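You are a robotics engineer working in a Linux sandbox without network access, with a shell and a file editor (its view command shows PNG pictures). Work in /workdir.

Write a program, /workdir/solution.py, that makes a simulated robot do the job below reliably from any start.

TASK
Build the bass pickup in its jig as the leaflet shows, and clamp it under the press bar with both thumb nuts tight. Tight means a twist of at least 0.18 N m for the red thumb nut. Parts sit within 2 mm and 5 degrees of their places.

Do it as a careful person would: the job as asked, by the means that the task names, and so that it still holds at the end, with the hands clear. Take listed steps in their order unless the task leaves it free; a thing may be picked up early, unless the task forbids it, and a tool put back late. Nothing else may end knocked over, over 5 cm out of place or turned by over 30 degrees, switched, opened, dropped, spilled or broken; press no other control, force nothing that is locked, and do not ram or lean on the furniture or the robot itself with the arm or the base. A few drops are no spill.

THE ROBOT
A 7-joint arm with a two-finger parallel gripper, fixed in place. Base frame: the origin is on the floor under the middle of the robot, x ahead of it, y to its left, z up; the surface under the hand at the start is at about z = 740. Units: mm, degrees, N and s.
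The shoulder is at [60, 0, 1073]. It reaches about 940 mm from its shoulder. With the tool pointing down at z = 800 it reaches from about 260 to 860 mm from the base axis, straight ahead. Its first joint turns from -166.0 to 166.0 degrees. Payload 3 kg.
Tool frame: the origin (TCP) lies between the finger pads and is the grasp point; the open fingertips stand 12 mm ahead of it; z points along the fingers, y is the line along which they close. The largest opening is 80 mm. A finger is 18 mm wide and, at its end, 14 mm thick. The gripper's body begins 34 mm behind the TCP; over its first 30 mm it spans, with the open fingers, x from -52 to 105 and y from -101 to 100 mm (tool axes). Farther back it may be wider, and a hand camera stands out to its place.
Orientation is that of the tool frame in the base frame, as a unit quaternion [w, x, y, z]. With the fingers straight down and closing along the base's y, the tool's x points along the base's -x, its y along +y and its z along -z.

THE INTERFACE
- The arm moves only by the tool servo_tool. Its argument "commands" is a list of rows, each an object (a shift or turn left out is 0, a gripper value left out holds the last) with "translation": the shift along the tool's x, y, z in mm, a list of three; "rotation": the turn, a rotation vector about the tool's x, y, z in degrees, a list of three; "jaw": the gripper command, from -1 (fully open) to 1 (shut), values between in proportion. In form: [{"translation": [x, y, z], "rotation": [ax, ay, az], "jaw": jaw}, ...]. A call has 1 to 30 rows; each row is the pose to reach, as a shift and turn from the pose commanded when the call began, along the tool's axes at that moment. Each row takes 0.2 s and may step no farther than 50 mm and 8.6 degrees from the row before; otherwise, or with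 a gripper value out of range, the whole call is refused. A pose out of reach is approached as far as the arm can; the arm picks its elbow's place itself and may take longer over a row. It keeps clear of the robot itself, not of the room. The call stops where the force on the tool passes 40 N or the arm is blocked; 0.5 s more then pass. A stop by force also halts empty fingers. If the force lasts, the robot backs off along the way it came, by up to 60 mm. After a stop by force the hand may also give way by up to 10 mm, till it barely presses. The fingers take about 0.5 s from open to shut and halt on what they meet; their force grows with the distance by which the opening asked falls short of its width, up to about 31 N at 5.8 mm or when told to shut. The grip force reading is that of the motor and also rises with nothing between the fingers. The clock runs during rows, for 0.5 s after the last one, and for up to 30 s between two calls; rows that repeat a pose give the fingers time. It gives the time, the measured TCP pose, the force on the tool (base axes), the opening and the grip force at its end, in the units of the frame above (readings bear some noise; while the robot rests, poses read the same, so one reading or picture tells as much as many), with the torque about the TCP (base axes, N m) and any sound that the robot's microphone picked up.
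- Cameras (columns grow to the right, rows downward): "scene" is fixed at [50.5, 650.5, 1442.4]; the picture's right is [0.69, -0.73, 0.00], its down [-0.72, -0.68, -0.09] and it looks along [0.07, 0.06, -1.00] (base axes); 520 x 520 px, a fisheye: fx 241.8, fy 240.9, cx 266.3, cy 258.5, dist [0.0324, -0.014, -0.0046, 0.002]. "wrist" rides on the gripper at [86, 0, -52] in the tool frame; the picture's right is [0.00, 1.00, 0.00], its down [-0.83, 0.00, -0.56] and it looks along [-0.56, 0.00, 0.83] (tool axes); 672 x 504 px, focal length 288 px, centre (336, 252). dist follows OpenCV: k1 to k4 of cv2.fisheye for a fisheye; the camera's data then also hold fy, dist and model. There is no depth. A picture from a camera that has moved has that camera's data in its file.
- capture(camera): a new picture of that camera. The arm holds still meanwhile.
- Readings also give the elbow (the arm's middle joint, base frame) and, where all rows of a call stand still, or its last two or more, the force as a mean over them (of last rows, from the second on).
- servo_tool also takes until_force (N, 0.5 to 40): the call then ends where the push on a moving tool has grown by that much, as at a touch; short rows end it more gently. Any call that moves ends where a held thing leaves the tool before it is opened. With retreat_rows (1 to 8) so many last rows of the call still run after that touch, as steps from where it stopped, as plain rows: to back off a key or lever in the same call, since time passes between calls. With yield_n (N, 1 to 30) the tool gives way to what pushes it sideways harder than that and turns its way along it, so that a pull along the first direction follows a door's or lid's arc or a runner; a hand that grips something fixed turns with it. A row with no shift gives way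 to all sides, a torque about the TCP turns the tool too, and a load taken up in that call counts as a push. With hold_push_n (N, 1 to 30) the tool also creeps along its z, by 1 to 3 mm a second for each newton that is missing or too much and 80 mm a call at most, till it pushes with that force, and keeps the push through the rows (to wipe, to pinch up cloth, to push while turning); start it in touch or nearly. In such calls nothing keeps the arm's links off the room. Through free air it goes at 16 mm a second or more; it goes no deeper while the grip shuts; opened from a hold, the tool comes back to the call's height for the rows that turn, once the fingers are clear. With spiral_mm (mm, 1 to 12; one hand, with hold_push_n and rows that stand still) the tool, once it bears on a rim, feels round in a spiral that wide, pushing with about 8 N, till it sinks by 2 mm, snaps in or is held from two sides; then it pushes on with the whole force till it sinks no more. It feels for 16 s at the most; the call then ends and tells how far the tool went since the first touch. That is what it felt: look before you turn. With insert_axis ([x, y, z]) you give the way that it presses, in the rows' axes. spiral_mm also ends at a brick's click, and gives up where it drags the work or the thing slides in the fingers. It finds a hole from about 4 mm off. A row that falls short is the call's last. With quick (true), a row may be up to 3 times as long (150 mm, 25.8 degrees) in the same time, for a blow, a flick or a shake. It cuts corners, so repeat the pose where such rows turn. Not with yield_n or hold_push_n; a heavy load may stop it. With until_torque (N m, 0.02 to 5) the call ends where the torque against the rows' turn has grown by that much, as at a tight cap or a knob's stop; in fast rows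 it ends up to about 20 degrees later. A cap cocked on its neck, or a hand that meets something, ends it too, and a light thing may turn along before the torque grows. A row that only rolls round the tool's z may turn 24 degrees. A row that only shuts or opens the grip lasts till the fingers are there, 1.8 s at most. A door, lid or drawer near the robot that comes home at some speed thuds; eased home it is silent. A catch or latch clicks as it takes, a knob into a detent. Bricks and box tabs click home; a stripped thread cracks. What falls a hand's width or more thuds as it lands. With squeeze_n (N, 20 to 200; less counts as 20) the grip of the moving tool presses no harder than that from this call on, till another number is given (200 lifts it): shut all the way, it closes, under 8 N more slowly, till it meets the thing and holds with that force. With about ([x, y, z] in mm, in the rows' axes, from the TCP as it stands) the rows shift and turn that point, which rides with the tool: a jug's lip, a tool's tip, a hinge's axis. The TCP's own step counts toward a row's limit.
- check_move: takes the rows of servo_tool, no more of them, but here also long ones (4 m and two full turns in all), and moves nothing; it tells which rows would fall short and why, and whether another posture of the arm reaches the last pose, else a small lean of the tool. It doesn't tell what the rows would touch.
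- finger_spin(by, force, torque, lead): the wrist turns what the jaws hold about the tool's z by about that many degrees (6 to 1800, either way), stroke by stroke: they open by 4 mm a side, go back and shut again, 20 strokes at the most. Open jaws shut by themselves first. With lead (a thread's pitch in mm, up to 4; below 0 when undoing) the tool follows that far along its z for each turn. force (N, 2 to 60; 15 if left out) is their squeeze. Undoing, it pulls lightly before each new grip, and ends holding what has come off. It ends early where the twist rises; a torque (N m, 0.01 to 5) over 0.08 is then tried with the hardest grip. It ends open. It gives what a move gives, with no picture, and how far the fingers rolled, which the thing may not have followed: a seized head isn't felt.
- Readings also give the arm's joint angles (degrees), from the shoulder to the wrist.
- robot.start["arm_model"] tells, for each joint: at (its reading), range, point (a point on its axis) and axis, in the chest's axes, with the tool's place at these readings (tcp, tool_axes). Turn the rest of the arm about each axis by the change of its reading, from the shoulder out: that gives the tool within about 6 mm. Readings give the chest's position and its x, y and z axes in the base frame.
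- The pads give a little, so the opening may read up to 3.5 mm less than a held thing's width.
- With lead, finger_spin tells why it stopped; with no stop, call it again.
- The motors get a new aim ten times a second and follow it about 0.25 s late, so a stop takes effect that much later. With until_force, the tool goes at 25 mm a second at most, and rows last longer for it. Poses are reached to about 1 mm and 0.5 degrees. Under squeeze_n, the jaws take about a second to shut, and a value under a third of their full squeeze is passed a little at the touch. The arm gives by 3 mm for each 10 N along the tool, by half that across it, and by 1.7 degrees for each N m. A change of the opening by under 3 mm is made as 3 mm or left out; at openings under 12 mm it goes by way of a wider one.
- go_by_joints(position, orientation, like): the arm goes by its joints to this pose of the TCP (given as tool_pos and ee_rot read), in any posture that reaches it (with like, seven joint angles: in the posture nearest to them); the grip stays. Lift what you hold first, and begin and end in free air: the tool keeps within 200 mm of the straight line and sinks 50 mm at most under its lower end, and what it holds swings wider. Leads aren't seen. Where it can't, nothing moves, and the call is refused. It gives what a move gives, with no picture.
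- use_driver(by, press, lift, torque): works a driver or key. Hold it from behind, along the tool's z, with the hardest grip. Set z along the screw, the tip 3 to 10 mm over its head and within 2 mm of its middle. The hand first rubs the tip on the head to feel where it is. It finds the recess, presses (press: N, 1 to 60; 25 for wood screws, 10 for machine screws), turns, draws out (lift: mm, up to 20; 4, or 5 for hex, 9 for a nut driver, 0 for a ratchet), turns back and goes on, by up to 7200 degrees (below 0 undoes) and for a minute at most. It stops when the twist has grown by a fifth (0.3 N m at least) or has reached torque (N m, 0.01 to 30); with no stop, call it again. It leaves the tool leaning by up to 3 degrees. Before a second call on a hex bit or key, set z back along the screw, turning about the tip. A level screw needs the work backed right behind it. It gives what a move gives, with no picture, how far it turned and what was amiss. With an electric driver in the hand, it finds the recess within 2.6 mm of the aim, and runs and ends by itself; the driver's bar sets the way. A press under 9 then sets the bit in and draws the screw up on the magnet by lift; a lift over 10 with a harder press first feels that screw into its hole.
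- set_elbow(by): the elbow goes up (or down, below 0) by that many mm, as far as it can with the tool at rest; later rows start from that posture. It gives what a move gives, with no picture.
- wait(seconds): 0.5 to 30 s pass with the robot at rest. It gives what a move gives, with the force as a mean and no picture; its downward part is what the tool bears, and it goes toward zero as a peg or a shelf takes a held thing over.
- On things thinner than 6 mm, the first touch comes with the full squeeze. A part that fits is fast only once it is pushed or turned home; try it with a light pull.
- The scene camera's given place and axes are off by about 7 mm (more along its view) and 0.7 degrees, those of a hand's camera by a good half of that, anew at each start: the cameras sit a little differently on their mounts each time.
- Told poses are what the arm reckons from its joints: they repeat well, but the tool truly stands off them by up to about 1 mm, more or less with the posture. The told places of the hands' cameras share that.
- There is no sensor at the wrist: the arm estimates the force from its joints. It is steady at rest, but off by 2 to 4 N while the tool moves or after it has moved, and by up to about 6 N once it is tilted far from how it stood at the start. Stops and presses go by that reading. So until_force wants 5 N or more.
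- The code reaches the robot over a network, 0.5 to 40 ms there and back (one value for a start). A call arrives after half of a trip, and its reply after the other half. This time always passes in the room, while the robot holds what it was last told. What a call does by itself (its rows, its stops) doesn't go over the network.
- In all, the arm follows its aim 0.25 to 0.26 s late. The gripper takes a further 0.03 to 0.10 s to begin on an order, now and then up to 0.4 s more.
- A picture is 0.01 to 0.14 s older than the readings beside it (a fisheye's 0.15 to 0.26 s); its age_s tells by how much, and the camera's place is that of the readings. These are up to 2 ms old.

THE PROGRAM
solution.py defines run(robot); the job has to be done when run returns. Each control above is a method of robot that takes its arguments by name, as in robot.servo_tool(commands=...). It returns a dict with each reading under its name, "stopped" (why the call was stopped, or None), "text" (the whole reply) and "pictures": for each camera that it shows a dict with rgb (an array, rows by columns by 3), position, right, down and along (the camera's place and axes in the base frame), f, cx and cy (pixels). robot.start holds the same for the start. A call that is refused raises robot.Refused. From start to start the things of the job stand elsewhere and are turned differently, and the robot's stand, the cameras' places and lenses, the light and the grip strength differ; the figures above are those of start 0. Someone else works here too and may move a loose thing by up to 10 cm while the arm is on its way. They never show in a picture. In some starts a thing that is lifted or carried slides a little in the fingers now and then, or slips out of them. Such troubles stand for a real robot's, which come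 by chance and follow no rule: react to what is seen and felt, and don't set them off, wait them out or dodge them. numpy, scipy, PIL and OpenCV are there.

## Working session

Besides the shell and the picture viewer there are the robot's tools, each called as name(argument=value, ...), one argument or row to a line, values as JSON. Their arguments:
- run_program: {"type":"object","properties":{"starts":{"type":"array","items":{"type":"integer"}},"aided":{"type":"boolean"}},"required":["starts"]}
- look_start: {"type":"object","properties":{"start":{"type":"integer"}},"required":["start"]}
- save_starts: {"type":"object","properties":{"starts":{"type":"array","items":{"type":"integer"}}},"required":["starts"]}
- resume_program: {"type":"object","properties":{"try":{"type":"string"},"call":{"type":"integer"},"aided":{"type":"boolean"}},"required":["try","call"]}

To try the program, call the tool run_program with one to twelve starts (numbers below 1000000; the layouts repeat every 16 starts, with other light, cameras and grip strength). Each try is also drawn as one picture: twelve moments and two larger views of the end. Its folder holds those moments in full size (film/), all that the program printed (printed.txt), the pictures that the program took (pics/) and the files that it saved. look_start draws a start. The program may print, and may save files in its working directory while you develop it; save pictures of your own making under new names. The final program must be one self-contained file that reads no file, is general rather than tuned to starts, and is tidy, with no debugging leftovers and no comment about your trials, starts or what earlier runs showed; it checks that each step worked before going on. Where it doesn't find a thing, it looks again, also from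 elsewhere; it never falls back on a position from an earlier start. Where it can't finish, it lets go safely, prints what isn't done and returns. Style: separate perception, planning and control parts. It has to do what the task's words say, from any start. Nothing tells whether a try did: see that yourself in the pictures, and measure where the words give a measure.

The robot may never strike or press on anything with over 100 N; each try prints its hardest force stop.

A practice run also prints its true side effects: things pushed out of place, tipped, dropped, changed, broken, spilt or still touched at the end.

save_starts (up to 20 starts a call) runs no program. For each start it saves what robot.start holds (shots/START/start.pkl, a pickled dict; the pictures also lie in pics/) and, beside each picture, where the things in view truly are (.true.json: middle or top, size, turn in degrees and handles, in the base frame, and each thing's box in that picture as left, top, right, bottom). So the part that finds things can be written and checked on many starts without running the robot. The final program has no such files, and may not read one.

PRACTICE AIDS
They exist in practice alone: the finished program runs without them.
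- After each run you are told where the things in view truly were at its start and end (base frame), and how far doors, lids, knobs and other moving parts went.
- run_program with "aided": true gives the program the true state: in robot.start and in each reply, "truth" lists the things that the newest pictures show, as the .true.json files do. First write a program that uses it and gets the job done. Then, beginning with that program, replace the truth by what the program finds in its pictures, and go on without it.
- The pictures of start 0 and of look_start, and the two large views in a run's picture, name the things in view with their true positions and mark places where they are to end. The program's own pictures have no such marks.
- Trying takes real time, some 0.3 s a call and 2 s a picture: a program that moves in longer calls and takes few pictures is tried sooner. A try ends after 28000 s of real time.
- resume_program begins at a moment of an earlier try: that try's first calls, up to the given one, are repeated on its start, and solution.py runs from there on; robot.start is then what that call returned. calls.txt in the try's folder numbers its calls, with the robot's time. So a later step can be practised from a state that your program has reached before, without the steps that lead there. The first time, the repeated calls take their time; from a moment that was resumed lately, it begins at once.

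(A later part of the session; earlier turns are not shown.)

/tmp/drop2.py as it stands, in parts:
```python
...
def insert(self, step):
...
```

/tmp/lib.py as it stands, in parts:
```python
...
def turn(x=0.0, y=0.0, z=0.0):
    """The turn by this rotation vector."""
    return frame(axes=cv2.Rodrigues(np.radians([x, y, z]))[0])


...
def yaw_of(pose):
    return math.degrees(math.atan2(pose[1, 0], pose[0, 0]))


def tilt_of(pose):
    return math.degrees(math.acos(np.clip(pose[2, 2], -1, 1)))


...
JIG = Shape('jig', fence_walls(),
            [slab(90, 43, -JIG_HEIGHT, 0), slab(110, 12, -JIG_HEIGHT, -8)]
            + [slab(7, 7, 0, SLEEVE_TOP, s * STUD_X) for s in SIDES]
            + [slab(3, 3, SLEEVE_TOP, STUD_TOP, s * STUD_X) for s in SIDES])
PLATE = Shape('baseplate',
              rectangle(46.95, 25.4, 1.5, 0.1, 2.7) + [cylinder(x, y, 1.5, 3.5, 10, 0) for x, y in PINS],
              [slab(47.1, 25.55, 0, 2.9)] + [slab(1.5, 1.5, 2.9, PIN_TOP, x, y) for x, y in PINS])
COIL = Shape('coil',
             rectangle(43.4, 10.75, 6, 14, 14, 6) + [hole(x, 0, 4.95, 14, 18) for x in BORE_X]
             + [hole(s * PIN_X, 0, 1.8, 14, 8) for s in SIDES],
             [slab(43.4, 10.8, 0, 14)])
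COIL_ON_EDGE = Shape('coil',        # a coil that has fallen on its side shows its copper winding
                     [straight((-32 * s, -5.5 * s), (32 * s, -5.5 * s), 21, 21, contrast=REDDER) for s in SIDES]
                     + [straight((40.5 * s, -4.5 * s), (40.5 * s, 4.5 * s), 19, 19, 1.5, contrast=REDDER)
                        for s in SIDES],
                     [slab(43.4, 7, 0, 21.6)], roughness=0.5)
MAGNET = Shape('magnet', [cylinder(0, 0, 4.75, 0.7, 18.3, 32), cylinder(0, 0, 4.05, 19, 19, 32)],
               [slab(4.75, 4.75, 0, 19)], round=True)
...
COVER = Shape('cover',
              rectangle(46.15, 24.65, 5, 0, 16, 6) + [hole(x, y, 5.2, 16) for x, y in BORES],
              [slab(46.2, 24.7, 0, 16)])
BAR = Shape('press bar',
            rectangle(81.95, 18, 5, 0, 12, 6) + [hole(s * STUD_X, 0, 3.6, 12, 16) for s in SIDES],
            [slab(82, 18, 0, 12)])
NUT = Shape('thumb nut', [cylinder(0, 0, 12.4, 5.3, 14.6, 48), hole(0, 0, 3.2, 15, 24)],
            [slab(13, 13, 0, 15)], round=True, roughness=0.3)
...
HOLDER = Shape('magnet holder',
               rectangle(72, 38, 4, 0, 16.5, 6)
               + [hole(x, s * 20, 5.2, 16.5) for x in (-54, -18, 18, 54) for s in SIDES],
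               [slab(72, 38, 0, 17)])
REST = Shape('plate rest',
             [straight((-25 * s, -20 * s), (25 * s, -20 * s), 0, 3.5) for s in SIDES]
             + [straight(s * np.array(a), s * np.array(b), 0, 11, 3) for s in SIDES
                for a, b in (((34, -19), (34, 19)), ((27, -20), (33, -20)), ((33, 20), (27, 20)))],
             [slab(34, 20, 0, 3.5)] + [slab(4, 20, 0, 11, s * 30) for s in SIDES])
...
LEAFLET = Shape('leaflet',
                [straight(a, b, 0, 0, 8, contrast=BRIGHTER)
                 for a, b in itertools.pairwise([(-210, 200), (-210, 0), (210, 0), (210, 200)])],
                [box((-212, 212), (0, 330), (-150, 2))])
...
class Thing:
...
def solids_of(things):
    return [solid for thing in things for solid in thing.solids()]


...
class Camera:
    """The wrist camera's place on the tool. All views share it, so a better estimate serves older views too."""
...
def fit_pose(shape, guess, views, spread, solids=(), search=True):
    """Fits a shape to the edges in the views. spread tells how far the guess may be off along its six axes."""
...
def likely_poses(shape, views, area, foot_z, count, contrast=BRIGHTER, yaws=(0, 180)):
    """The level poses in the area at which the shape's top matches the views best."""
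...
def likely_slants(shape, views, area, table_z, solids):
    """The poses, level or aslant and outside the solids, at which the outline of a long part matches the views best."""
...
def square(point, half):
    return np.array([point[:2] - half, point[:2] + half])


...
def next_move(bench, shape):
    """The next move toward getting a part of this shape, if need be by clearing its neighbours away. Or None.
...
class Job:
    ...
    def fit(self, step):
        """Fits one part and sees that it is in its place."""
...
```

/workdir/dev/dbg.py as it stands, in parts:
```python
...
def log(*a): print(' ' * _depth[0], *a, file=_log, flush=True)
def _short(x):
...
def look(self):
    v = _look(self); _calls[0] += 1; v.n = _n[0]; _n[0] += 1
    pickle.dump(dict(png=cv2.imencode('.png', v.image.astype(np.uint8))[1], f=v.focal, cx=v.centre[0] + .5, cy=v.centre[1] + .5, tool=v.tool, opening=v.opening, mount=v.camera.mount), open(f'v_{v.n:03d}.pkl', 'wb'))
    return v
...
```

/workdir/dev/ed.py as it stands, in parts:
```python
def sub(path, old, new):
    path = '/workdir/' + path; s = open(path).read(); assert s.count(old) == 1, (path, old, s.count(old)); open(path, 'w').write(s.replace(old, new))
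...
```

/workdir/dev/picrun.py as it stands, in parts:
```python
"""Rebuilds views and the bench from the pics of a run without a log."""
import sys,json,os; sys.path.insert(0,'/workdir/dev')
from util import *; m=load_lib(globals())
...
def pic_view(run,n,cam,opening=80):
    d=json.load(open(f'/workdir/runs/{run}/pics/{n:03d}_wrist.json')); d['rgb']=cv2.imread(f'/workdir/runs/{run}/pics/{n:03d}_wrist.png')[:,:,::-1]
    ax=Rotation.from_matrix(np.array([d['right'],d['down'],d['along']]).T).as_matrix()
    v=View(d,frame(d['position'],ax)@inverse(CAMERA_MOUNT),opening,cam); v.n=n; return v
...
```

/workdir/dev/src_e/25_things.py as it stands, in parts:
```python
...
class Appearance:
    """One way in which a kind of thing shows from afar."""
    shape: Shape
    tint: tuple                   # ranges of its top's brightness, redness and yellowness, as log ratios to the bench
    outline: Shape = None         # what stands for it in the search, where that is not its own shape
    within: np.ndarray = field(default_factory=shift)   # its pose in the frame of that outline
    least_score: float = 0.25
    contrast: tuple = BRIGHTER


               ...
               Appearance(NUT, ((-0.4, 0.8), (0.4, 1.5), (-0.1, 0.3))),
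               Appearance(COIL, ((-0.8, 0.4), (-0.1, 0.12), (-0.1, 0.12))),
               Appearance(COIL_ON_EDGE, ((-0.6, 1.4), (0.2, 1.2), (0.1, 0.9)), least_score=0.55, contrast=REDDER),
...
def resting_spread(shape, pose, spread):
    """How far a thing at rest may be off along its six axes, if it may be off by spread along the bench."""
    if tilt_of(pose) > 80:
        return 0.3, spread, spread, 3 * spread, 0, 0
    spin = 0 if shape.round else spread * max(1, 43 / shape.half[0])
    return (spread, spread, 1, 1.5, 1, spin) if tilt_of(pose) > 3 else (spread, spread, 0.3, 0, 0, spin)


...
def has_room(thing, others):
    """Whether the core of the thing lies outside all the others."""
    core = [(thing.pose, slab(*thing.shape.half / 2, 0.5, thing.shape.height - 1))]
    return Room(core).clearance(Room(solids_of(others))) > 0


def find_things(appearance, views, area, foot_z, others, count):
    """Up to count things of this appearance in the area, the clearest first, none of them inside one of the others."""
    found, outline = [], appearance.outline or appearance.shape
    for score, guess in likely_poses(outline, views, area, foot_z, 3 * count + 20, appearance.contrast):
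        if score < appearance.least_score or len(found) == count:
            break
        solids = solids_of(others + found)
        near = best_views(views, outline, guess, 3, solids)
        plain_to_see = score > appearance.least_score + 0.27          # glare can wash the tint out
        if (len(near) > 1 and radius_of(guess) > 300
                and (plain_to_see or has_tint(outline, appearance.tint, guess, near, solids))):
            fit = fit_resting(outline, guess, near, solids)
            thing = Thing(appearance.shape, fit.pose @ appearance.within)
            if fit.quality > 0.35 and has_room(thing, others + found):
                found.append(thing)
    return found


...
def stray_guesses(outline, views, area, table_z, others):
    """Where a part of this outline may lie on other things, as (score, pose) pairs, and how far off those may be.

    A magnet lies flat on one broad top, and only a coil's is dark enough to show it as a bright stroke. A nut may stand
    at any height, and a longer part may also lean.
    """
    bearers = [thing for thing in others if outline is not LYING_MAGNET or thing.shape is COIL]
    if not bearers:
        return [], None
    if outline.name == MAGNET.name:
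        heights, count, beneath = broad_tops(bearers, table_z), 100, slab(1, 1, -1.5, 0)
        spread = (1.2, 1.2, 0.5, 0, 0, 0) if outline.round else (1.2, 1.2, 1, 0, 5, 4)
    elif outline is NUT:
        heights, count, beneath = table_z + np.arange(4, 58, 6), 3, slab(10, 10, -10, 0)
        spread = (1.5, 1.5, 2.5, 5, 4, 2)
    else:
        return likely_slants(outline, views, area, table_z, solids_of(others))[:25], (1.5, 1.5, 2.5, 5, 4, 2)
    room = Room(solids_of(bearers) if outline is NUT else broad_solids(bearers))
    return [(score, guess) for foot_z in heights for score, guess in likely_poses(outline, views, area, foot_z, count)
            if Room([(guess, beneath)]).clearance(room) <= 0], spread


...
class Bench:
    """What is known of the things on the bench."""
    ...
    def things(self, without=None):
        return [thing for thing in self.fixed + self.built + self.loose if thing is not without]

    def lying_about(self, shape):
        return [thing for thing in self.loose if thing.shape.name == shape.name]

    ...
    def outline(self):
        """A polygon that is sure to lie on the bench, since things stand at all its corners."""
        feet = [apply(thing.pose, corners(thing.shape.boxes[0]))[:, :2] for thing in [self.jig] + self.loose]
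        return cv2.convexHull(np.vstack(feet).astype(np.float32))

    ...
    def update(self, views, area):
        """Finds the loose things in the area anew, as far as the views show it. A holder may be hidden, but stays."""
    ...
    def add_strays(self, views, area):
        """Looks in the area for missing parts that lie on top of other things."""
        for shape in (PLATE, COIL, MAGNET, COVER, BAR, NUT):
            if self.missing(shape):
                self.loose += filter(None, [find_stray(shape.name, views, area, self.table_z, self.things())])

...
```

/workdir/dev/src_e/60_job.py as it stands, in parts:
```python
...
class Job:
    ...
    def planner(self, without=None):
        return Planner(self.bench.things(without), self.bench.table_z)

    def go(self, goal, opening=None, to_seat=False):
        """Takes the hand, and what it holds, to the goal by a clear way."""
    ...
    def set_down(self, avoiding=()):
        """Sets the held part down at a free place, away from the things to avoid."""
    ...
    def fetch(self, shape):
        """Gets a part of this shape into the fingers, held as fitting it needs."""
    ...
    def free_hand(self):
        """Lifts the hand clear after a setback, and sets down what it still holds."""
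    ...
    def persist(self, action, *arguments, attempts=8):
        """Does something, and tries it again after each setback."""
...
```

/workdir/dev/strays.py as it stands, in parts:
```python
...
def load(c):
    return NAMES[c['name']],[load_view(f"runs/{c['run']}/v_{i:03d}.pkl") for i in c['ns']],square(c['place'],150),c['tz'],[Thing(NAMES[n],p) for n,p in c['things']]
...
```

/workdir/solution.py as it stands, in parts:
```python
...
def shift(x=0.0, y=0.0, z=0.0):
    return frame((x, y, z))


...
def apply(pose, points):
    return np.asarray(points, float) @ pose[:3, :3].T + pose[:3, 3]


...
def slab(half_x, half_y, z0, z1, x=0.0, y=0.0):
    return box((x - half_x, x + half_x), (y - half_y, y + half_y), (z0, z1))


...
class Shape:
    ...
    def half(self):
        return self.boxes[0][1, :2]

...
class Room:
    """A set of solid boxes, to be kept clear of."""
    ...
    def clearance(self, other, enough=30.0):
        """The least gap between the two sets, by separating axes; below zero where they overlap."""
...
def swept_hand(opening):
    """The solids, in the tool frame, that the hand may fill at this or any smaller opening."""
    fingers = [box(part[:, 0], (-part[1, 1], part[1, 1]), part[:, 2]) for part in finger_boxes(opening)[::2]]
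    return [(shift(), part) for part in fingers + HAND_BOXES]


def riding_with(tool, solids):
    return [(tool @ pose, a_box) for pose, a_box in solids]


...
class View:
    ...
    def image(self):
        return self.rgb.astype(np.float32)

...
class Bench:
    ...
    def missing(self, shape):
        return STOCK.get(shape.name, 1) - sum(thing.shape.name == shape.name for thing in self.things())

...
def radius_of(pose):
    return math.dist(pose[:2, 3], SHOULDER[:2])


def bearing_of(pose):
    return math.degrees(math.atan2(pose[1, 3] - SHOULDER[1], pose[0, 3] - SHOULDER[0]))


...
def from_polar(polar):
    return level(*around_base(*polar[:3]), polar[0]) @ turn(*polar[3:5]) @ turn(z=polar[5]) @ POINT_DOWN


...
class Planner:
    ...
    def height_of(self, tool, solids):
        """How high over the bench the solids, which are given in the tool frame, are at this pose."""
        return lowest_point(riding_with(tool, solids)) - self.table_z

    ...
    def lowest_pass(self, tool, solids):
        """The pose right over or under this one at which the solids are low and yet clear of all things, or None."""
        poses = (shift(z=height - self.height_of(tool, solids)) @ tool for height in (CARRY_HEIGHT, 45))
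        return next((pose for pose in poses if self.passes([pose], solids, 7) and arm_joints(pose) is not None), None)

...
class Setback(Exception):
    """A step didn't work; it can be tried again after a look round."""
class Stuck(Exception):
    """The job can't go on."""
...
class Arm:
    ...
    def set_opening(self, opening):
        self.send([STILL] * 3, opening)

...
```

```bash
cd /workdir && ls /tmp/coils*.pkl; python3 - <<'E'
import pickle,numpy as np,glob
np.set_printoptions(precision=2,suppress=True,linewidth=200)
o=[x for f in glob.glob('/tmp/coils?.pkl') for x in pickle.load(open(f,'rb'))]
for t in (True,False):
    a=np.array([x[2:7] for x in o if x[1]==t],float); print(t,len(a),'tint',a[:,1].mean())
    if not t: a=a[(a[:,1]>0)&(a[:,0]>0.25)]; print(len(a))
    for k,n in ((0,'score'),(2,'q'),(3,'holes')): print('  ',n,np.percentile(a[:,k],[0,2,10,50,90,98,100]))
for x in o:
    if not x[1] and x[3] and x[2]>0.25 and x[4]>0.35: print(x[0],np.array(x[2:7],float),x[7])
for x in o:
    if x[1] and (x[4]<0.6 or x[5]<0.6): print('T',x[0],np.array(x[2:7],float),x[7])
E
```

```text
/tmp/coils1.pkl
/tmp/coils2.pkl
True 118 tint 1.0
   score [0.61 0.63 0.65 0.71 0.75 0.78 0.79]
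   q [0.42 0.43 0.53 0.84 0.93 0.96 0.97]
   holes [0.21 0.28 0.43 0.84 0.98 0.99 0.99]
False 18 tint 0.8333333333333334
15
   score [0.26 0.26 0.27 0.3  0.34 0.38 0.4 ]
   q [0.16 0.17 0.2  0.24 0.41 0.43 0.44]
   holes [0.2  0.21 0.23 0.3  0.41 0.45 0.46]
044_start171 [ 0.3   1.    0.39  0.41 36.15] [596.5 152.5]
044_start171 [ 0.3   1.    0.43  0.46 36.67] [596.5 170.5]
050_start181 [ 0.33  1.    0.44  0.4  37.31] [422.5 368.5]
032_start162 [ 0.29  1.    0.38  0.39 35.43] [596.5 152.5]
T 044_start176 [0.77 1.   0.66 0.58 0.  ] [668.5 476.5]
T 044_start176 [0.62 1.   0.44 0.43 0.  ] [546.5 232.5]
T 044_start177 [0.73 1.   0.43 0.34 0.  ] [720.5 230.5]
T 044_start177 [0.63 1.   0.46 0.39 0.  ] [458.5 174.5]
T 044_start178 [0.73 1.   0.58 0.52 0.  ] [734.5 192.5]
T 044_start178 [0.71 1.   0.54 0.46 0.  ] [532.5 160.5]
T 050_start184 [0.71 1.   0.42 0.24 0.  ] [744.5 400.5]
T 050_start184 [0.69 1.   0.58 0.59 0.  ] [512.5 464.5]
T 050_start188 [0.72 1.   0.55 0.38 0.  ] [548.5 218.5]
T 050_start188 [0.7  1.   0.54 0.57 0.  ] [744.5 520.5]
T 050_start190 [0.75 1.   0.63 0.52 0.  ] [392.5 678.5]
T 050_start190 [0.68 1.   0.55 0.35 0.  ] [410.5 444.5]
T 055_start207 [0.65 1.   0.42 0.24 0.  ] [490.5 240.5]
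T 055_start207 [0.65 1.   0.51 0.41 0.  ] [678.5 426.5]
T 055_start208 [0.65 1.   0.48 0.38 0.  ] [548.5 232.5]
T 055_start210 [0.73 1.   0.58 0.46 0.  ] [734.5 190.5]
T 055_start210 [0.73 1.   0.49 0.38 0.  ] [532.5 160.5]
T 055_start214 [0.76 1.   0.62 0.55 0.  ] [798.5 406.5]
T 030_start152 [0.69 1.   0.52 0.51 0.  ] [512.5 462.5]
T 030_start152 [0.65 1.   0.55 0.47 0.  ] [744.5 398.5]
T 030_start154 [0.7  1.   0.55 0.45 0.  ] [698.5 304.5]
T 030_start154 [0.69 1.   0.58 0.49 0.  ] [732.5 232.5]
T 030_start156 [0.7  1.   0.59 0.65 0.  ] [748.5 520.5]
T 030_start156 [0.69 1.   0.59 0.49 0.  ] [550.5 218.5]
T 032_start158 [0.76 1.   0.53 0.42 0.  ] [392.5 680.5]
T 032_start158 [0.67 1.   0.43 0.21 0.  ] [410.5 448.5]
T 032_start161 [0.73 1.   0.49 0.45 0.  ] [720.5 230.5]
T 032_start161 [0.61 1.   0.44 0.39 0.  ] [458.5 172.5]
```

```bash
cd /workdir && for r in runs/*/log.txt; do c=$(grep -c "STRAY coil" $r); [ $c -gt 0 ] && echo -n "$(dirname $r | sed 's/runs.//'):$c "; done; echo; grep -h "STRAY coil" runs/04[5-9]*/log.txt runs/05*/log.txt | cut -c1-150 | sed 's/  */ /g' | head -40; grep -n "STRAY" dev/dbg.py dev/drop2.py | cut -c1-260
```

```text
020_start3:1 020_start8:1 051_start0:11 051_start9:1 053_start6:1 
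 STRAY coil [59, 60, 61, 62] None 15s
 STRAY coil [74, 75, 76, 77] None 14s
 STRAY coil [82, 83, 84, 85] None 19s
 STRAY coil [92, 93, 94, 95] None 15s
 STRAY coil [105, 106, 107, 108] None 14s
 STRAY coil [136, 137, 138, 139] None 13s
 STRAY coil [140, 141, 142, 143] None 14s
 STRAY coil [144, 145, 146, 147] None 14s
 STRAY coil [165, 166, 167, 168] None 18s
 STRAY coil [169, 170, 171, 172] None 18s
 STRAY coil [173, 174, 175, 176] None 18s
 STRAY coil [51, 52, 53, 54] coil@[621.8 315.7 758.6]/y95/t0 13s
 STRAY coil [53, 54, 55, 56] coil@[686.5 352.1 772.7]/y90/t2 21s
dev/dbg.py:81:    t = time.process_time(); r = _stray(app, views, *a); log('STRAY', app, [v.n for v in views], _short(r), f'{time.process_time() - t:.0f}s'); return r
```

```bash
cd /workdir && cat dev/drop2.py && python3 - <<'E'
import sys; sys.path.insert(0,'/workdir/dev')
from ed import *
p='src/25_things.py'
sub(p,"""    least_score: float = 0.25
""","""    least_score: float = 0.25
    least_fit: float = 0.35       # the least quality of its fit where the score leaves a doubt
""")
sub(p,"Appearance(COIL, ((-0.8, 0.4), (-0.1, 0.12), (-0.1, 0.12))),","Appearance(COIL, ((-0.8, 0.4), (-0.1, 0.12), (-0.1, 0.12)), least_fit=0.68),")
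sub(p,"            if fit.quality > 0.35 and has_room(thing, others + found):","            if fit.quality > (0.35 if plain_to_see else appearance.least_fit) and has_room(thing, others + found):")
sub(p,"""    at any height, and a longer part may also lean.
""","""    at any height, and a longer part may also lean. Against the bench, a coil shows by its bores more than by its outline.
""")
sub(p,"""        return likely_slants(outline, views, area, table_z, solids_of(others))[:25], (1.5, 1.5, 2.5, 5, 4, 2)
""","""        guesses = likely_slants(outline, views, area, table_z, solids_of(others))[:25]
        for foot_z in table_z + np.arange(6, 40, 6) if outline is COIL else ():
            guesses += [(score, guess @ turn(y=pitch)) for score, guess in likely_poses(COIL, views, area, foot_z, 10)
                        for pitch in (0, 14, -14) if score > 0.3]
        return guesses, (1.5, 1.5, 2.5, 5, 4, 2)
""")
E
cat > dev/t70.py <<'E'
import sys,time; sys.path.insert(0,'/workdir/dev')
from picrun import *
run='055_start214'; mount,things=pickle.load(open('/tmp/b214.pkl','rb')); cam=Camera(); cam.mount=mount
S={s.name:s for s in (JIG,LEAFLET,PLATE,COIL,MAGNET,COVER,BAR,NUT,HOLDER,REST)}; others=[Thing(S[n],p) for n,p in things]
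def show(t): return (t.shape.name,t.shape is COIL_ON_EDGE,t.pose[:3,3].round(1),round(yaw_of(t.pose),1),round(tilt_of(t.pose),1))
for ns,at in (((143,145,147,149),(627,206)),((201,203,205,207),(695,351)),((214,216,218,220),(653,220))):
    b=Bench(others[0].pose,others[1]); b.built=others[2:4]; b.loose=others[4:]
    views=[pic_view(run,n,cam) for n in ns]; area=square(np.array(at,float),150)
    b.update(views,area); print(ns,'update',[show(t) for t in b.lying_about(COIL)]); t0=time.time()
    b.add_strays(views,area); print('   strays',[show(t) for t in b.lying_about(COIL)],round(time.time()-t0))
    for t in b.lying_about(COIL):
        v=pic_view(run,209,cam,35.6); sol=solids_of(b.things(t)); f=fit_pose(t.shape,t.pose,[v],resting_spread(t.shape,t.pose,2),sol); print('   refit',f.quality,f.share,show(Thing(t.shape,f.pose)))
        mv=next_move(b,COIL); print('   move',mv and (show(mv.thing),mv.grasp is not None))
E
OMP_NUM_THREADS=1 python3 dev/t70.py | sed 's/array//g'
```

```text
# practice only: lets go of parts on the way near the jig, to exercise the recovery
_R = [None]; _dropped = collections.Counter(); _insert = Job.insert
_DROPS = __DROPS__; _LAST = __LAST__
def _truth(self, name):
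    j = self.bench.jig.pose; reply = self.arm.robot.capture(camera='wrist'); _calls[0] += 1
    for t in reply.get('truth') or []:
        c = apply(inverse(j), np.array(t['centre'], float))
        if name.split()[-1][:4] in t['name'] and np.abs(c[:2]).max() < 140 and 'holder' not in t['name'] and 'rest' not in t['name']:
            log('TRUE', t['name'], np.array(t['centre']), 'jig frame', c, 'yaw', t.get('yaw'), 'tilt', t.get('tilt'))
def insert(self, step):
    r = _R[0] = _R[0] or np.random.default_rng(int(self.arm.look().image.sum()) % 100000)
    k = [i for i, s in enumerate(STEPS) if s is step][0]
    if _dropped[k] < _DROPS.get(k, 0):
        _dropped[k] += 1
        arm = self.arm; goal = self.seat_of(step) @ shift(z=step.entry + 8.5) @ inverse(self.held.pose)
        way = self.planner().route_to_seat(arm.pose, goal, swept_hand(arm.opening), self.held)
        poses = [p for a, b in itertools.pairwise([arm.pose] + way) for p in line(a, b, 4)]
        jig = Room([(self.bench.jig.pose, slab(90, 43, -20, 200))])
        near = [i for i, p in enumerate(poses) if Room(riding_with(p, self.held.solids())).clearance(jig) < 0 and distance(p, goal) > 2]
        at = poses[r.choice(near)]; i = min(range(len(way)), key=lambda i: distance(way[i], at))
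        arm.move(way[:i] + line(way[i - 1] if i else arm.pose, at))
        log('DROP', step.shape.name, 'jig frame', apply(inverse(self.bench.jig.pose), (at @ self.held.pose)[:3, 3]))
        arm.set_opening(min(80, arm.opening + 12)); self.held = None; self.just_dropped = step.shape.name
        raise Setback('practice drop of the ' + step.shape.name)
    return _insert(self, step)
Job.insert = insert
_recover = Job.recover
def recover(self):
    _recover(self)
    if getattr(self, 'just_dropped', None): _truth(self, self.just_dropped); self.just_dropped = None
Job.recover = recover
_persist = Job.persist
def persist(self, action, *a, attempts=8):
    if a and isinstance(a[0], Step):
        k = [i for i, s in enumerate(STEPS) if s is a[0]][0]; attempts += _DROPS.get(k, 0)
        if k > _LAST: raise Stuck('practice ends here')
    return _persist(self, action, *a, attempts=attempts)
Job.persist = persist
(143, 145, 147, 149) update []
   strays [('coil', False, ([654. , 207.8, 753.4]), 89.2, 17.6)] 24
   refit 0.8197409736858238 1.0 ('coil', False, ([653.9, 208.6, 753.5]), 88.9, 17.9)
   move (('coil', False, ([654. , 207.8, 753.4]), 89.2, 17.6), True)
(201, 203, 205, 207) update []
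   strays [('coil', False, ([654.3, 207.6, 753.6]), 88.6, 17.4)] 24
   refit 0.804506194669583 1.0 ('coil', False, ([654.2, 208.6, 753.5]), 89.0, 18.0)
   move (('coil', False, ([654.3, 207.6, 753.6]), 88.6, 17.4), True)
(214, 216, 218, 220) update []
   strays [('coil', False, ([654. , 207.9, 753.7]), 89.2, 17.6)] 25
   refit 0.8247649284193893 1.0 ('coil', False, ([653.9, 208.5, 753.6]), 88.9, 17.9)
   move (('coil', False, ([654. , 207.9, 753.7]), 89.2, 17.6), True)
```

```bash
cd /workdir && cat > dev/drop3.py <<'E'
# practice only: lets go of parts over the edges of other things, to exercise the recovery
_SHAPES = __SHAPES__
def _truth(self, name, at):
    reply = self.arm.robot.capture(camera='wrist'); _calls[0] += 1
    for t in reply.get('truth') or []:
        if name.split()[-1][:4] in t['name'] and math.dist(t['centre'][:2], at[:2]) < 90 and 'holder' not in t['name'] and 'rest' not in t['name']:
            log('TRUE', t['name'], np.array(t['centre']), 'yaw', t.get('yaw'), 'tilt', t.get('tilt'))
def carry_out(self):
    self.persist(self.take_stock, attempts=3)
    r = np.random.default_rng(int(self.arm.look().image.sum()) % 100000); b = self.bench
    for shape in _SHAPES:
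        state = {}
        def trial():
            if state and not state.get('told'): state['told'] = 1; _truth(self, shape.name, state['at'])
            while self.mishaps: b.add_strays(*self.mishaps.pop())
            if state and b.missing(shape):
                log('NOTFOUND', shape.name)
                keep = b.lying_about(shape)
                if keep: raise Stuck('not found')
            if state:
                near = min(b.lying_about(shape), key=lambda t: math.dist(t.pose[:2, 3], state['at'][:2]), default=None)
                log('FOUND', _short(near))
            self.fetch(shape)
            if state: return self.set_down()
            for _ in range(200):
                pool = b.lying_about(HOLDER) * 4 + b.lying_about(REST) * 2 + [t for t in b.loose if t.shape in (COIL, COVER, BAR, PLATE, NUT)]
                under = pool[r.integers(len(pool))]
                p = apply(under.pose, (*(r.uniform(-1, 1, 2) * (under.shape.half + 0.4 * shape.half[0])), 0))
                goal = from_polar([bearing_of(shift(*p)), radius_of(shift(*p)), b.table_z + 100, 0, 0, r.uniform(0, 150)])
                solids = swept_hand(self.arm.opening + 12) + self.held.solids(); P = self.planner(); goal = P.lowest_pass(goal, solids)
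                if goal is None or not 430 < radius_of(goal) < 760: continue
                low = shift(z=-P.height_of(goal, self.held.solids())) @ goal
                inner = [(under.pose, slab(*np.maximum(under.shape.half - 0.35 * shape.half[0], 0.1), 0, 30))]
                if Room(riding_with(low, self.held.solids())).clearance(Room(under.solids())) < -2 and Room([(shift(*p), slab(1, 1, 0, 30))]).clearance(Room(inner)) > 0: break
            self.go(goal); state['at'] = p
            log('DROP', shape.name, p, 'over', under.shape.name)
            self.arm.set_opening(min(80, self.arm.opening + 12)); self.held = None
            raise Setback('practice drop of the ' + shape.name)
        try:
            self.persist(trial, attempts=5); log('RESULT ok', shape.name)
        except Stuck as stuck:
            log('RESULT FAILED', shape.name, stuck); print('FAILED', shape.name, stuck); self.free_hand()
            if b.missing(shape) or b.lying_about(shape): raise
    raise Stuck('practice ends here')
Job.carry_out = carry_out
E
sed -i 's/print(f.Trying again: {setback}..)/&/' src/60_job.py; sed "s/__SHAPES__/[COIL, COIL, BAR, COIL, PLATE, COIL, BAR]/" dev/drop3.py > /tmp/drop3.py; python3 dev/build.py dev/dbg.py /tmp/drop3.py; python3 -m py_compile solution.py; sed -n 1,200p dev/dbg.py | grep -n "print\|def \|image" | cut -c1-170 | head -30
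```

```text
2:np.set_printoptions(precision=1, suppress=True, linewidth=220)
4:def log(*a): print(' ' * _depth[0], *a, file=_log, flush=True)
5:def _short(x):
16:def _wrap(cls, name):
18:    def g(self, *a, **k):
33:def settle(self, goal, *a, **k):
38:def lower(self, *a, **k):
44:def look(self):
46:    pickle.dump(dict(png=cv2.imencode('.png', v.image.astype(np.uint8))[1], f=v.focal, cx=v.centre[0] + .5, cy=v.centre[1] + .5, tool=v.tool, opening=v.opening, mount=
50:def read(self, reply):
56:def fit_pose(shape, guess, views, spread, solids=(), search=True):
63:def update(self, views, area):
69:def raise_elbow(self):
74:def run(robot):
78:    finally: print('real time %.0f s, %d calls, %d pictures' % (time.time() - t, _calls[0], _n[0]))
80:def find_stray(app, views, *a):
```

run_program(
  starts=[6,7,8,11,12,13],
  aided=true,
)

```text
start 6: the program ran to its end; ended at 245 s after 129 calls; force stops 0; side effects: none; picture: runs/056_start6/film.png
truly, at the start (base frame, mm): brass baseplate middle [509.0, 302.0, 746.0], turned -169.0 degrees; wound coil middle [553.0, 393.0, 747.0], turned 143.0 degrees; wound coil middle [798.0, 405.0, 747.0], turned 68.0 degrees; rod magnet middle [660.0, -9.0, 749.0], turned 86.0 degrees; rod magnet middle [730.0, -86.0, 749.0], turned 82.0 degrees; rod magnet middle [787.0, 200.0, 749.0], turned -29.0 degrees; rod magnet middle [797.0, 106.0, 749.0], turned -124.0 degrees; rod magnet middle [614.0, 288.0, 749.0], turned -129.0 degrees; rod magnet middle [793.0, 274.0, 749.0], turned 168.0 degrees; rod magnet middle [794.0, 331.0, 749.0], turned 164.0 degrees; rod magnet middle [598.0, 85.0, 749.0], turned 124.0 degrees; press bar middle [530.0, 115.0, 746.0], turned -62.0 degrees; red thumb nut middle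 [753.0, -34.0, 747.0], turned -11.0 degrees; red thumb nut middle [788.0, 50.0, 747.0], turned 69.0 degrees; magnet holder middle [660.0, 125.0, 748.0], turned -90.0 degrees
truly, at the end (base frame, mm): brass baseplate middle [509.0, 302.0, 746.0], turned -169.0 degrees; wound coil middle [717.0, 54.0, 747.0], turned 40.0 degrees; wound coil middle [520.0, 37.0, 758.0], turned 61.0 degrees; rod magnet middle [660.0, -9.0, 749.0], turned 86.0 degrees; rod magnet middle [614.0, 288.0, 749.0], turned -129.0 degrees; rod magnet middle [794.0, 331.0, 749.0], turned 164.0 degrees; rod magnet middle [598.0, 85.0, 749.0], turned 124.0 degrees; press bar middle [530.0, 115.0, 746.0], turned -62.0 degrees; red thumb nut middle [788.0, 50.0, 747.0], turned 69.0 degrees; magnet holder middle [660.0, 125.0, 748.0], turned -90.0 degrees
Trying again: practice drop of the coil.
Trying again: practice drop of the coil.
FAILED coil not found
Stopped: not found. Not done: fit a baseplate (1), fit a coil (2), fit a magnet (8), fit a cover (1), fit a press bar (1), fit a thumb nut (2), tighten a thumb nut (2).
real time 311 s, 129 calls, 46 pictures

start 7: the program ran to its end; ended at 794 s after 386 calls; force stops 1, the hardest at 40 N; side effects: none; picture: runs/056_start7/film.png
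truly, at the start (base frame, mm): brass baseplate middle [71.0, 747.0, 746.0], turned 139.0 degrees; wound coil middle [547.0, 649.0, 747.0], turned 94.0 degrees; wound coil middle [351.0, 507.0, 747.0], turned 88.0 degrees; rod magnet middle [629.0, 592.0, 749.0], turned -20.0 degrees; rod magnet middle [491.0, 389.0, 749.0], turned 176.0 degrees; rod magnet middle [651.0, 328.0, 749.0], turned -164.0 degrees; rod magnet middle [619.0, 632.0, 749.0], turned 24.0 degrees; rod magnet middle [429.0, 429.0, 749.0], turned -168.0 degrees; rod magnet middle [467.0, 404.0, 749.0], turned 64.0 degrees; rod magnet middle [650.0, 271.0, 749.0], turned 158.0 degrees; pickup cover shell middle [199.0, 657.0, 748.0], turned 122.0 degrees; press bar middle [718.0, 490.0, 746.0], turned -50.0 degrees; red thumb nut middle [541.0, 296.0, 747.0], turned -13.0 degrees; red thumb nut middle [748.0, 333.0, 747.0], turned 89.0 degrees; magnet holder middle [590.0, 414.0, 748.0], turned -45.0 degrees
truly, at the end (base frame, mm): brass baseplate middle [398.0, 480.0, 746.0], turned 58.0 degrees; wound coil middle [599.0, 542.0, 747.0], turned 120.0 degrees; wound coil middle [395.0, 470.0, 750.0], turned -55.0 degrees; rod magnet middle [340.0, 680.0, 749.0], turned -163.0 degrees; pickup cover shell middle [199.0, 657.0, 748.0], turned 122.0 degrees; press bar middle [319.0, 561.0, 746.0], turned -89.0 degrees; red thumb nut middle [541.0, 296.0, 747.0], turned -13.0 degrees; red thumb nut middle [748.0, 333.0, 747.0], turned 89.0 degrees; plate rest middle [272.0, 697.0, 745.0], turned -45.0 degrees; magnet holder middle [589.0, 413.0, 748.0], turned -45.0 degrees; pickup leaflet middle [642.0, 796.0, 873.0], turned -47.0 degrees
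Trying again: practice drop of the coil.
Trying again: practice drop of the coil.
Trying again: practice drop of the press bar.
Trying again: the coil no longer lies as it did.
Trying again: practice drop of the coil.
Trying again: practice drop of the baseplate.
Trying again: the fingers missed the baseplate.
Trying again: practice drop of the coil.
Trying again: practice drop of the press bar.
Stopped: practice ends here. Not done: fit a baseplate (1), fit a coil (2), fit a magnet (8), fit a cover (1), fit a press bar (1), fit a thumb nut (2), tighten a thumb nut (2).
real time 878 s, 386 calls, 119 pictures

start 8: the program ran to its end; ended at 744 s after 422 calls; force stops 0; side effects: none; picture: runs/056_start8/film.png
truly, at the start (base frame, mm): brass baseplate middle [492.0, 286.0, 746.0], turned 14.0 degrees; wound coil middle [744.0, 399.0, 747.0], turned 98.0 degrees; wound coil middle [512.0, 464.0, 747.0], turned 152.0 degrees; rod magnet middle [526.0, 135.0, 749.0], turned 28.0 degrees; rod magnet middle [723.0, 251.0, 749.0], turned 98.0 degrees; rod magnet middle [517.0, -49.0, 749.0], turned 178.0 degrees; rod magnet middle [678.0, -34.0, 749.0], turned 158.0 degrees; rod magnet middle [603.0, -16.0, 749.0], turned -65.0 degrees; rod magnet middle [511.0, 19.0, 749.0], turned 110.0 degrees; rod magnet middle [725.0, 189.0, 749.0], turned 41.0 degrees; pickup cover shell middle [466.0, 564.0, 748.0], turned 31.0 degrees; press bar middle [790.0, -79.0, 746.0], turned 87.0 degrees; red thumb nut middle [584.0, 235.0, 747.0], turned 124.0 degrees; red thumb nut middle [475.0, 113.0, 747.0], turned -9.0 degrees; magnet holder middle [610.0, 125.0, 748.0], turned -90.0 degrees
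truly, at the end (base frame, mm): 
Trying again: practice drop of the coil.
Trying again: practice drop of the coil.
Trying again: practice drop of the press bar.
Trying again: practice drop of the coil.
Trying again: the baseplate no longer lies as it did.
Trying again: practice drop of the baseplate.
Trying again: a move fell short (stopped in row 3: the held thing left the tool; the commanded pose is now the measured one).
Trying again: practice drop of the coil.
Trying again: the fingers missed the coil.
Trying again: practice drop of the press bar.
Stopped: practice ends here. Not done: fit a baseplate (1), fit a coil (2), fit a magnet (8), fit a cover (1), fit a press bar (1), fit a thumb nut (2), tighten a thumb nut (2).
real time 723 s, 422 calls, 128 pictures

start 11: the program ran to its end; ended at 700 s after 377 calls; force stops 0; side effects: none; picture: runs/056_start11/film.png
truly, at the start (base frame, mm): brass baseplate middle [763.0, 479.0, 746.0], turned -60.0 degrees; wound coil middle [733.0, 246.0, 747.0], turned -36.0 degrees; wound coil middle [615.0, 504.0, 747.0], turned 87.0 degrees; rod magnet middle [814.0, -208.0, 749.0], turned 163.0 degrees; rod magnet middle [680.0, -186.0, 749.0], turned -65.0 degrees; rod magnet middle [541.0, -16.0, 749.0], turned 38.0 degrees; rod magnet middle [615.0, -125.0, 749.0], turned 64.0 degrees; rod magnet middle [747.0, 0.0, 749.0], turned -67.0 degrees; rod magnet middle [697.0, 109.0, 749.0], turned 111.0 degrees; rod magnet middle [466.0, -102.0, 749.0], turned 98.0 degrees; rod magnet middle [733.0, 124.0, 749.0], turned 37.0 degrees; pickup cover shell middle [525.0, 229.0, 748.0], turned 124.0 degrees; press bar middle [701.0, 5.0, 746.0], turned -92.0 degrees; red thumb nut middle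 [442.0, 174.0, 747.0], turned 8.0 degrees; red thumb nut middle [426.0, -24.0, 747.0], turned 143.0 degrees; magnet holder middle [610.0, -25.0, 748.0], turned -90.0 degrees
truly, at the end (base frame, mm): brass baseplate middle [480.0, 20.0, 746.0], turned 90.0 degrees; wound coil middle [540.0, 341.0, 747.0], turned -90.0 degrees; wound coil middle [615.0, 504.0, 747.0], turned 87.0 degrees; rod magnet middle [814.0, -208.0, 749.0], turned 163.0 degrees; rod magnet middle [680.0, -186.0, 749.0], turned -65.0 degrees; rod magnet middle [541.0, -16.0, 749.0], turned 38.0 degrees; rod magnet middle [615.0, -125.0, 749.0], turned 64.0 degrees; rod magnet middle [697.0, 109.0, 749.0], turned 111.0 degrees; rod magnet middle [733.0, 124.0, 749.0], turned 37.0 degrees; pickup cover shell middle [526.0, 230.0, 748.0], turned 125.0 degrees; press bar middle [500.0, 141.0, 746.0], turned 0.0 degrees; red thumb nut middle [429.0, 190.0, 747.0], turned 18.0 degrees; red thumb nut middle [426.0, -24.0, 747.0], turned 143.0 degrees; magnet holder middle [610.0, -25.0, 748.0], turned -90.0 degrees; plate rest middle [595.0, 399.0, 745.0], turned -92.0 degrees; pickup leaflet middle [895.0, 140.0, 873.0], turned -89.0 degrees
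Trying again: practice drop of the coil.
Trying again: practice drop of the coil.
Trying again: practice drop of the press bar.
Trying again: practice drop of the coil.
Trying again: practice drop of the baseplate.
Trying again: practice drop of the coil.
Trying again: practice drop of the press bar.
Stopped: practice ends here. Not done: fit a baseplate (1), fit a coil (2), fit a magnet (8), fit a cover (1), fit a press bar (1), fit a thumb nut (2), tighten a thumb nut (2).
real time 717 s, 377 calls, 113 pictures

start 12: the program ran to its end; ended at 773 s after 431 calls; force stops 0; side effects: none; picture: runs/056_start12/film.png
truly, at the start (base frame, mm): brass baseplate middle [570.0, 385.0, 754.0], turned -180.0 degrees; wound coil middle [550.0, 217.0, 747.0], turned -75.0 degrees; wound coil middle [747.0, 521.0, 747.0], turned 47.0 degrees; rod magnet middle [563.0, 285.0, 749.0], turned -78.0 degrees; rod magnet middle [689.0, 78.0, 749.0], turned -162.0 degrees; rod magnet middle [698.0, -172.0, 749.0], turned -172.0 degrees; rod magnet middle [733.0, 294.0, 749.0], turned 33.0 degrees; rod magnet middle [673.0, -116.0, 749.0], turned -20.0 degrees; rod magnet middle [765.0, 273.0, 749.0], turned 32.0 degrees; pickup cover shell middle [502.0, 592.0, 748.0], turned 41.0 degrees; press bar middle [747.0, 91.0, 746.0], turned -93.0 degrees; red thumb nut middle [530.0, 136.0, 747.0], turned -40.0 degrees; red thumb nut middle [455.0, 142.0, 747.0], turned 117.0 degrees; plate rest middle [597.0, 431.0, 745.0], turned -96.0 degrees
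truly, at the end (base frame, mm): brass baseplate middle [481.0, 80.0, 746.0], turned 30.0 degrees; wound coil middle [700.0, -60.0, 747.0], turned -60.0 degrees; wound coil middle [747.0, 521.0, 747.0], turned 47.0 degrees; rod magnet middle [563.0, 285.0, 749.0], turned -78.0 degrees; rod magnet middle [689.0, 78.0, 749.0], turned -162.0 degrees; rod magnet middle [698.0, -172.0, 749.0], turned -172.0 degrees; rod magnet middle [673.0, -116.0, 749.0], turned -20.0 degrees; rod magnet middle [765.0, 273.0, 749.0], turned 32.0 degrees; rod magnet middle [420.0, -43.0, 749.0], turned -28.0 degrees; pickup cover shell middle [502.0, 592.0, 748.0], turned 41.0 degrees; press bar middle [520.0, -40.0, 746.0], turned -90.0 degrees; red thumb nut middle [514.0, 156.0, 747.0], turned -15.0 degrees; red thumb nut middle [458.0, 147.0, 747.0], turned 122.0 degrees; magnet holder middle [610.0, -25.0, 748.0], turned -90.0 degrees
Trying again: practice drop of the coil.
Trying again: practice drop of the coil.
Trying again: practice drop of the press bar.
Trying again: the press bar no longer lies as it did.
Trying again: practice drop of the coil.
Trying again: practice drop of the baseplate.
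Trying again: practice drop of the coil.
Trying again: practice drop of the press bar.
Stopped: practice ends here. Not done: fit a baseplate (1), fit a coil (2), fit a magnet (8), fit a cover (1), fit a press bar (1), fit a thumb nut (2), tighten a thumb nut (2).
real time 807 s, 431 calls, 129 pictures

start 13: the program crashed; ended at 693 s after 343 calls; force stops 3, the hardest at 40 N; side effects: bp plate is still touched; bp coil1 is still touched; picture: runs/056_start13/film.png
truly, at the start (base frame, mm): brass baseplate middle [411.0, 568.0, 746.0], turned 79.0 degrees; wound coil middle [718.0, 408.0, 747.0], turned -89.0 degrees; wound coil middle [514.0, 429.0, 747.0], turned 172.0 degrees; rod magnet middle [442.0, 148.0, 749.0], turned -145.0 degrees; rod magnet middle [539.0, 296.0, 749.0], turned -176.0 degrees; rod magnet middle [445.0, 212.0, 749.0], turned -53.0 degrees; rod magnet middle [499.0, 114.0, 749.0], turned -109.0 degrees; rod magnet middle [754.0, 176.0, 749.0], turned 121.0 degrees; rod magnet middle [515.0, 164.0, 749.0], turned 169.0 degrees; rod magnet middle [643.0, -42.0, 749.0], turned 3.0 degrees; pickup cover shell middle [677.0, 556.0, 748.0], turned -157.0 degrees; press bar middle [700.0, 179.0, 746.0], turned -83.0 degrees; red thumb nut middle [708.0, 312.0, 747.0], turned -179.0 degrees; red thumb nut middle [676.0, 35.0, 747.0], turned -58.0 degrees
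truly, at the end (base frame, mm): brass baseplate middle [500.0, 240.0, 762.0], turned -30.0 degrees; wound coil middle [718.0, 408.0, 747.0], turned -89.0 degrees; wound coil middle [523.0, 243.0, 747.0], turned 118.0 degrees; rod magnet middle [442.0, 148.0, 749.0], turned -145.0 degrees; rod magnet middle [539.0, 296.0, 749.0], turned -176.0 degrees; rod magnet middle [445.0, 212.0, 749.0], turned -53.0 degrees; rod magnet middle [499.0, 114.0, 749.0], turned -109.0 degrees; rod magnet middle [515.0, 164.0, 749.0], turned 169.0 degrees; pickup cover shell middle [677.0, 556.0, 748.0], turned -157.0 degrees; press bar middle [700.0, 180.0, 746.0], turned -90.0 degrees; red thumb nut middle [706.0, 312.0, 747.0], turned -179.0 degrees; red thumb nut middle [676.0, 35.0, 747.0], turned -58.0 degrees; magnet holder middle [610.0, 175.0, 748.0], turned -90.0 degrees; pickup leaflet middle [894.0, 273.0, 873.0], turned -84.0 degrees
7: the held thing left the tool; the commanded pose is now the measured one).
Trying again: practice drop of the baseplate.
Trying again: the fingers met something beside the baseplate.
Trying again: a move fell short (stopped in row 5: the force on the tool passed its limit at 40 N (the readings are from after the stop); the commanded pose is now the measured one).
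FAILED baseplate a move fell short (stopped in row 5: the force on the tool passed its limit at 40 N (the readings are from after the stop); the commanded pose is now the measured one)
real time 758 s, 343 calls, 109 pictures
Traceback (most recent call last):
  File "solution.py", line 2295, in carry_out
    self.persist(trial, attempts=5); log('RESULT ok', shape.name)
    ~~~~~~~~~~~~^^^^^^^^^^^^^^^^^^^
  File "solution.py", line 2141, in persist
    raise Stuck(setback) from None
<run_path>.Stuck: a move fell short (stopped in row 5: the force on the tool passed its limit at 40 N (the readings are from after the stop); the commanded pose is now the measured one)

During handling of the above exception, another exception occurred:

Traceback (most recent call last):
  File "solution.py", line 2248, in run
    try: _run(robot)
         ~~~~^^^^^^^
  File "solution.py", line 2165, in run
    job.carry_out()
    ~~~~~~~~~~~~~^^
  File "solution.py", line 2297, in carry_out
    log('RESULT FAILED', shape.name, stuck); print('FAILED', shape.name, stuck); self.free_hand()
                                                                                 ~~~~~~~~~~~~~~^^
  File "solution.py", line 2123, in free_hand
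    self.set_down()
    ~~~~~~~~~~~~~^^
  File "solution.py", line 2193, in g
    r = f(self, *a, **k)
  File "solution.py", line 1928, in set_down
    self.go(shift(z=8) @ spot @ released @ inverse(held.pose))
    ~~~~~~~^^^^^^^^^^^^^^^^^^^^^^^^^^^^^^^^^^^^^^^^^^^^^^^^^^^
  File "solution.py", line 1785, in go
    self.arm.move(poses, opening)
    ~~~~~~~~~~~~~^^^^^^^^^^^^^^^^
  File "solution.py", line 1664, in move
    raise Setback(f'a move fell short ({self.stopped or "out of reach"})')
<run_path>.Setback: a move fell short (stopped in row 3: the force on the tool passed its limit at 40 N (the readings are from after the stop); the commanded pose is now the measured one)
```

```bash
cd /workdir; cat runs/056_start*/log.txt | grep -c "RESULT ok"; grep -h -E "DROP|TRUE|STRAY|FOUND" runs/056_start6/log.txt | tail -6 | sed 's/  */ /g' | cut -c1-150; echo; n=$(grep -n "DROP baseplate" runs/056_start13/log.txt | cut -d: -f1); tail -n +$n runs/056_start13/log.txt | grep -v -E "fitq|settle|elbow|look |fit_pose" | sed 's/  */ /g' | cut -c1-170 | head -60
```

```text
34
 TRUE wound coil [717. 54. 747.] yaw 40.0 tilt 0
 FOUND coil@[717. 54.6 740. ]/y40/t0
 DROP coil [529.4 50.6 739.9] over press bar
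 TRUE wound coil [520. 37. 758.] yaw 61.0 tilt 84
 STRAY coil [42, 43, 44, 45] None 23s
 NOTFOUND coil

 DROP baseplate [523.1 216.6 739.9] over coil
 recover() #263
 look_around([522.5 216.7 782.7]) #265
 update [87, 90] new: [] gone: ['coil@[520. 240. 739.9]/y120/t0']
 -> [2]
 TRUE brass baseplate [524. 217. 762.] yaw 106.0 tilt 6
 STRAY baseplate [87, 88, 89, 90] baseplate@[523.9 217.2 756.4]/y106/t6 11s
 STRAY coil [87, 88, 89, 90] None 22s
 FOUND baseplate@[523.9 217.2 756.4]/y106/t6
 * t531 [522.5 217.1 929.6] F [-1.3 0.1 0.5] o 80.0 ['out of reach, approached as far as the arm can: row 1']
 take(baseplate@[523.9 217.2 756.4]/y106/t6, G[23.4 0. 10.5] y0 t0 o65) #275
 fit refit v91 baseplate q0.84 s0.99 [-0.2 0.1 -0.3 -0.3 -0.3 0. ]
 lower(25.4, 2.0) #278
 -> -0.33
 fit refit v92 baseplate q0.93 s0.98 [ 0.1 0.1 -0.2 -0.1 0. -0.1]
 lower(4.8, 0.50) #280
 -> 0.60
 fit fit_hold v93 baseplate q0.93 s0.91 [-0.1 0.2 0.2 -0.1 0.1 -0.5]
 -> True
 set_down() #285
 lower(11.0) #286
 * t552 [520.6 228.5 760.9] F [-0.1 0.7 0.6] o 50.4 ["stopped in row 4: the force on the tool changed by as much as was asked; the commanded pose now lies on the row's li
 -> 11.0
 * t556 [520.3 228.8 787.5] F [-1.4 -0.9 -0.3] o 58.4 ['out of reach, approached as far as the arm can: row 1']
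 take(baseplate@[500. 240. 739.9]/y-30/t0, G[-0. 0. 12.6] y-180 t0 o65) #290
 fit refit v94 baseplate q0.33 s1.00 [ 0.7 -1.5 -0. 0. -0. -4.4]
 lower(24.6, 2.0) #294
 * t566 [500.2 238.3 766.7] F [-1.2 -0.3 1.4] o 65.4 ["stopped in row 9: the force on the tool changed by as much as was asked; the commanded pose now lies on the row's l
 -> 12.7
 !! Setback('the fingers met something beside the baseplate')
 recover() #295
 look_around([500.2 238.3 766.7]) #297
 update [95, 98] new: ['baseplate@[502. 240.3 752.2]/y149/t15'] gone: ['baseplate@[499.8 238.4 739.9]/y-34/t0']
 -> [2]
 STRAY coil [95, 96, 97, 98] None 24s
 FOUND baseplate@[502. 240.3 752.2]/y149/t15
 take(baseplate@[502. 240.3 752.2]/y149/t15, G[-11.7 0. 10.5] y0 t0 o65) #305
 fit refit v99 baseplate q0.96 s1.00 [ 0.6 0.2 0.5 -0.4 1.1 -0. ]
 lower(36.9, 2.0) #309
 -> -0.21
 fit refit v100 baseplate q0.88 s1.00 [ 0. 0.2 -0. 0. -0. -0. ]
 lower(4.8, 0.50) #311
 * t622 [508.9 232.2 764.4] F [-0.7 -0.1 0.6] o 65.0 ["stopped in row 5: the force on the tool changed by as much as was asked; the commanded pose now lies on the row's l
 -> 3.7
 fit fit_hold v101 baseplate q0.90 s0.92 [ 0.4 0.1 -0.1 -0. -0.1 0.2]
 -> True
 set_down() #316
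 * t627 [512. 233.7 766.7] F [ 0.7 -0.4 -0.1] o 50.2 ['stops so far: 1, the hardest at 40 N', 'stopped in row 5: the force on the tool passed its limit at 40 N (the readi
 !! Setback('a move fell short (stopped in row 5: the force on the tool passed its limit at 40 N (the readings are from after the stop); the commanded pose is now the mea
 recover() #317
 * t628 [511.9 233.5 793.4] F [ 0.1 -0.3 -1.2] o 50.2 ['stops so far: 1, the hardest at 40 N']
 set_down() #318
 * t629 [513.6 234.7 766.3] F [ 0.9 -1.1 12.9] o 50.2 ['stops so far: 1, the hardest at 40 N']
 lower(11.0) #319
 * t630 [512.7 234.9 766.7] F [0.6 0.9 1.7] o 50.2 ['stops so far: 1, the hardest at 40 N', "stopped in row 4: the force on the tool changed by as much as was asked; the 
 -> 11.4
 * t632 [511.7 233.8 766.6] F [-0.3 0.9 5.9] o 58.2 ['stops so far: 1, the hardest at 40 N']
 * t633 [511.1 233.4 793.1] F [-0.5 -0.6 0.4] o 58.2 ['stops so far: 1, the hardest at 40 N']
 look_around([512. 233.7 766.7]) #322
 * t639 [511.7 234.3 929.9] F [-0.4 0.1 0.6] o 80.0 ['stops so far: 1, the hardest at 40 N']
```

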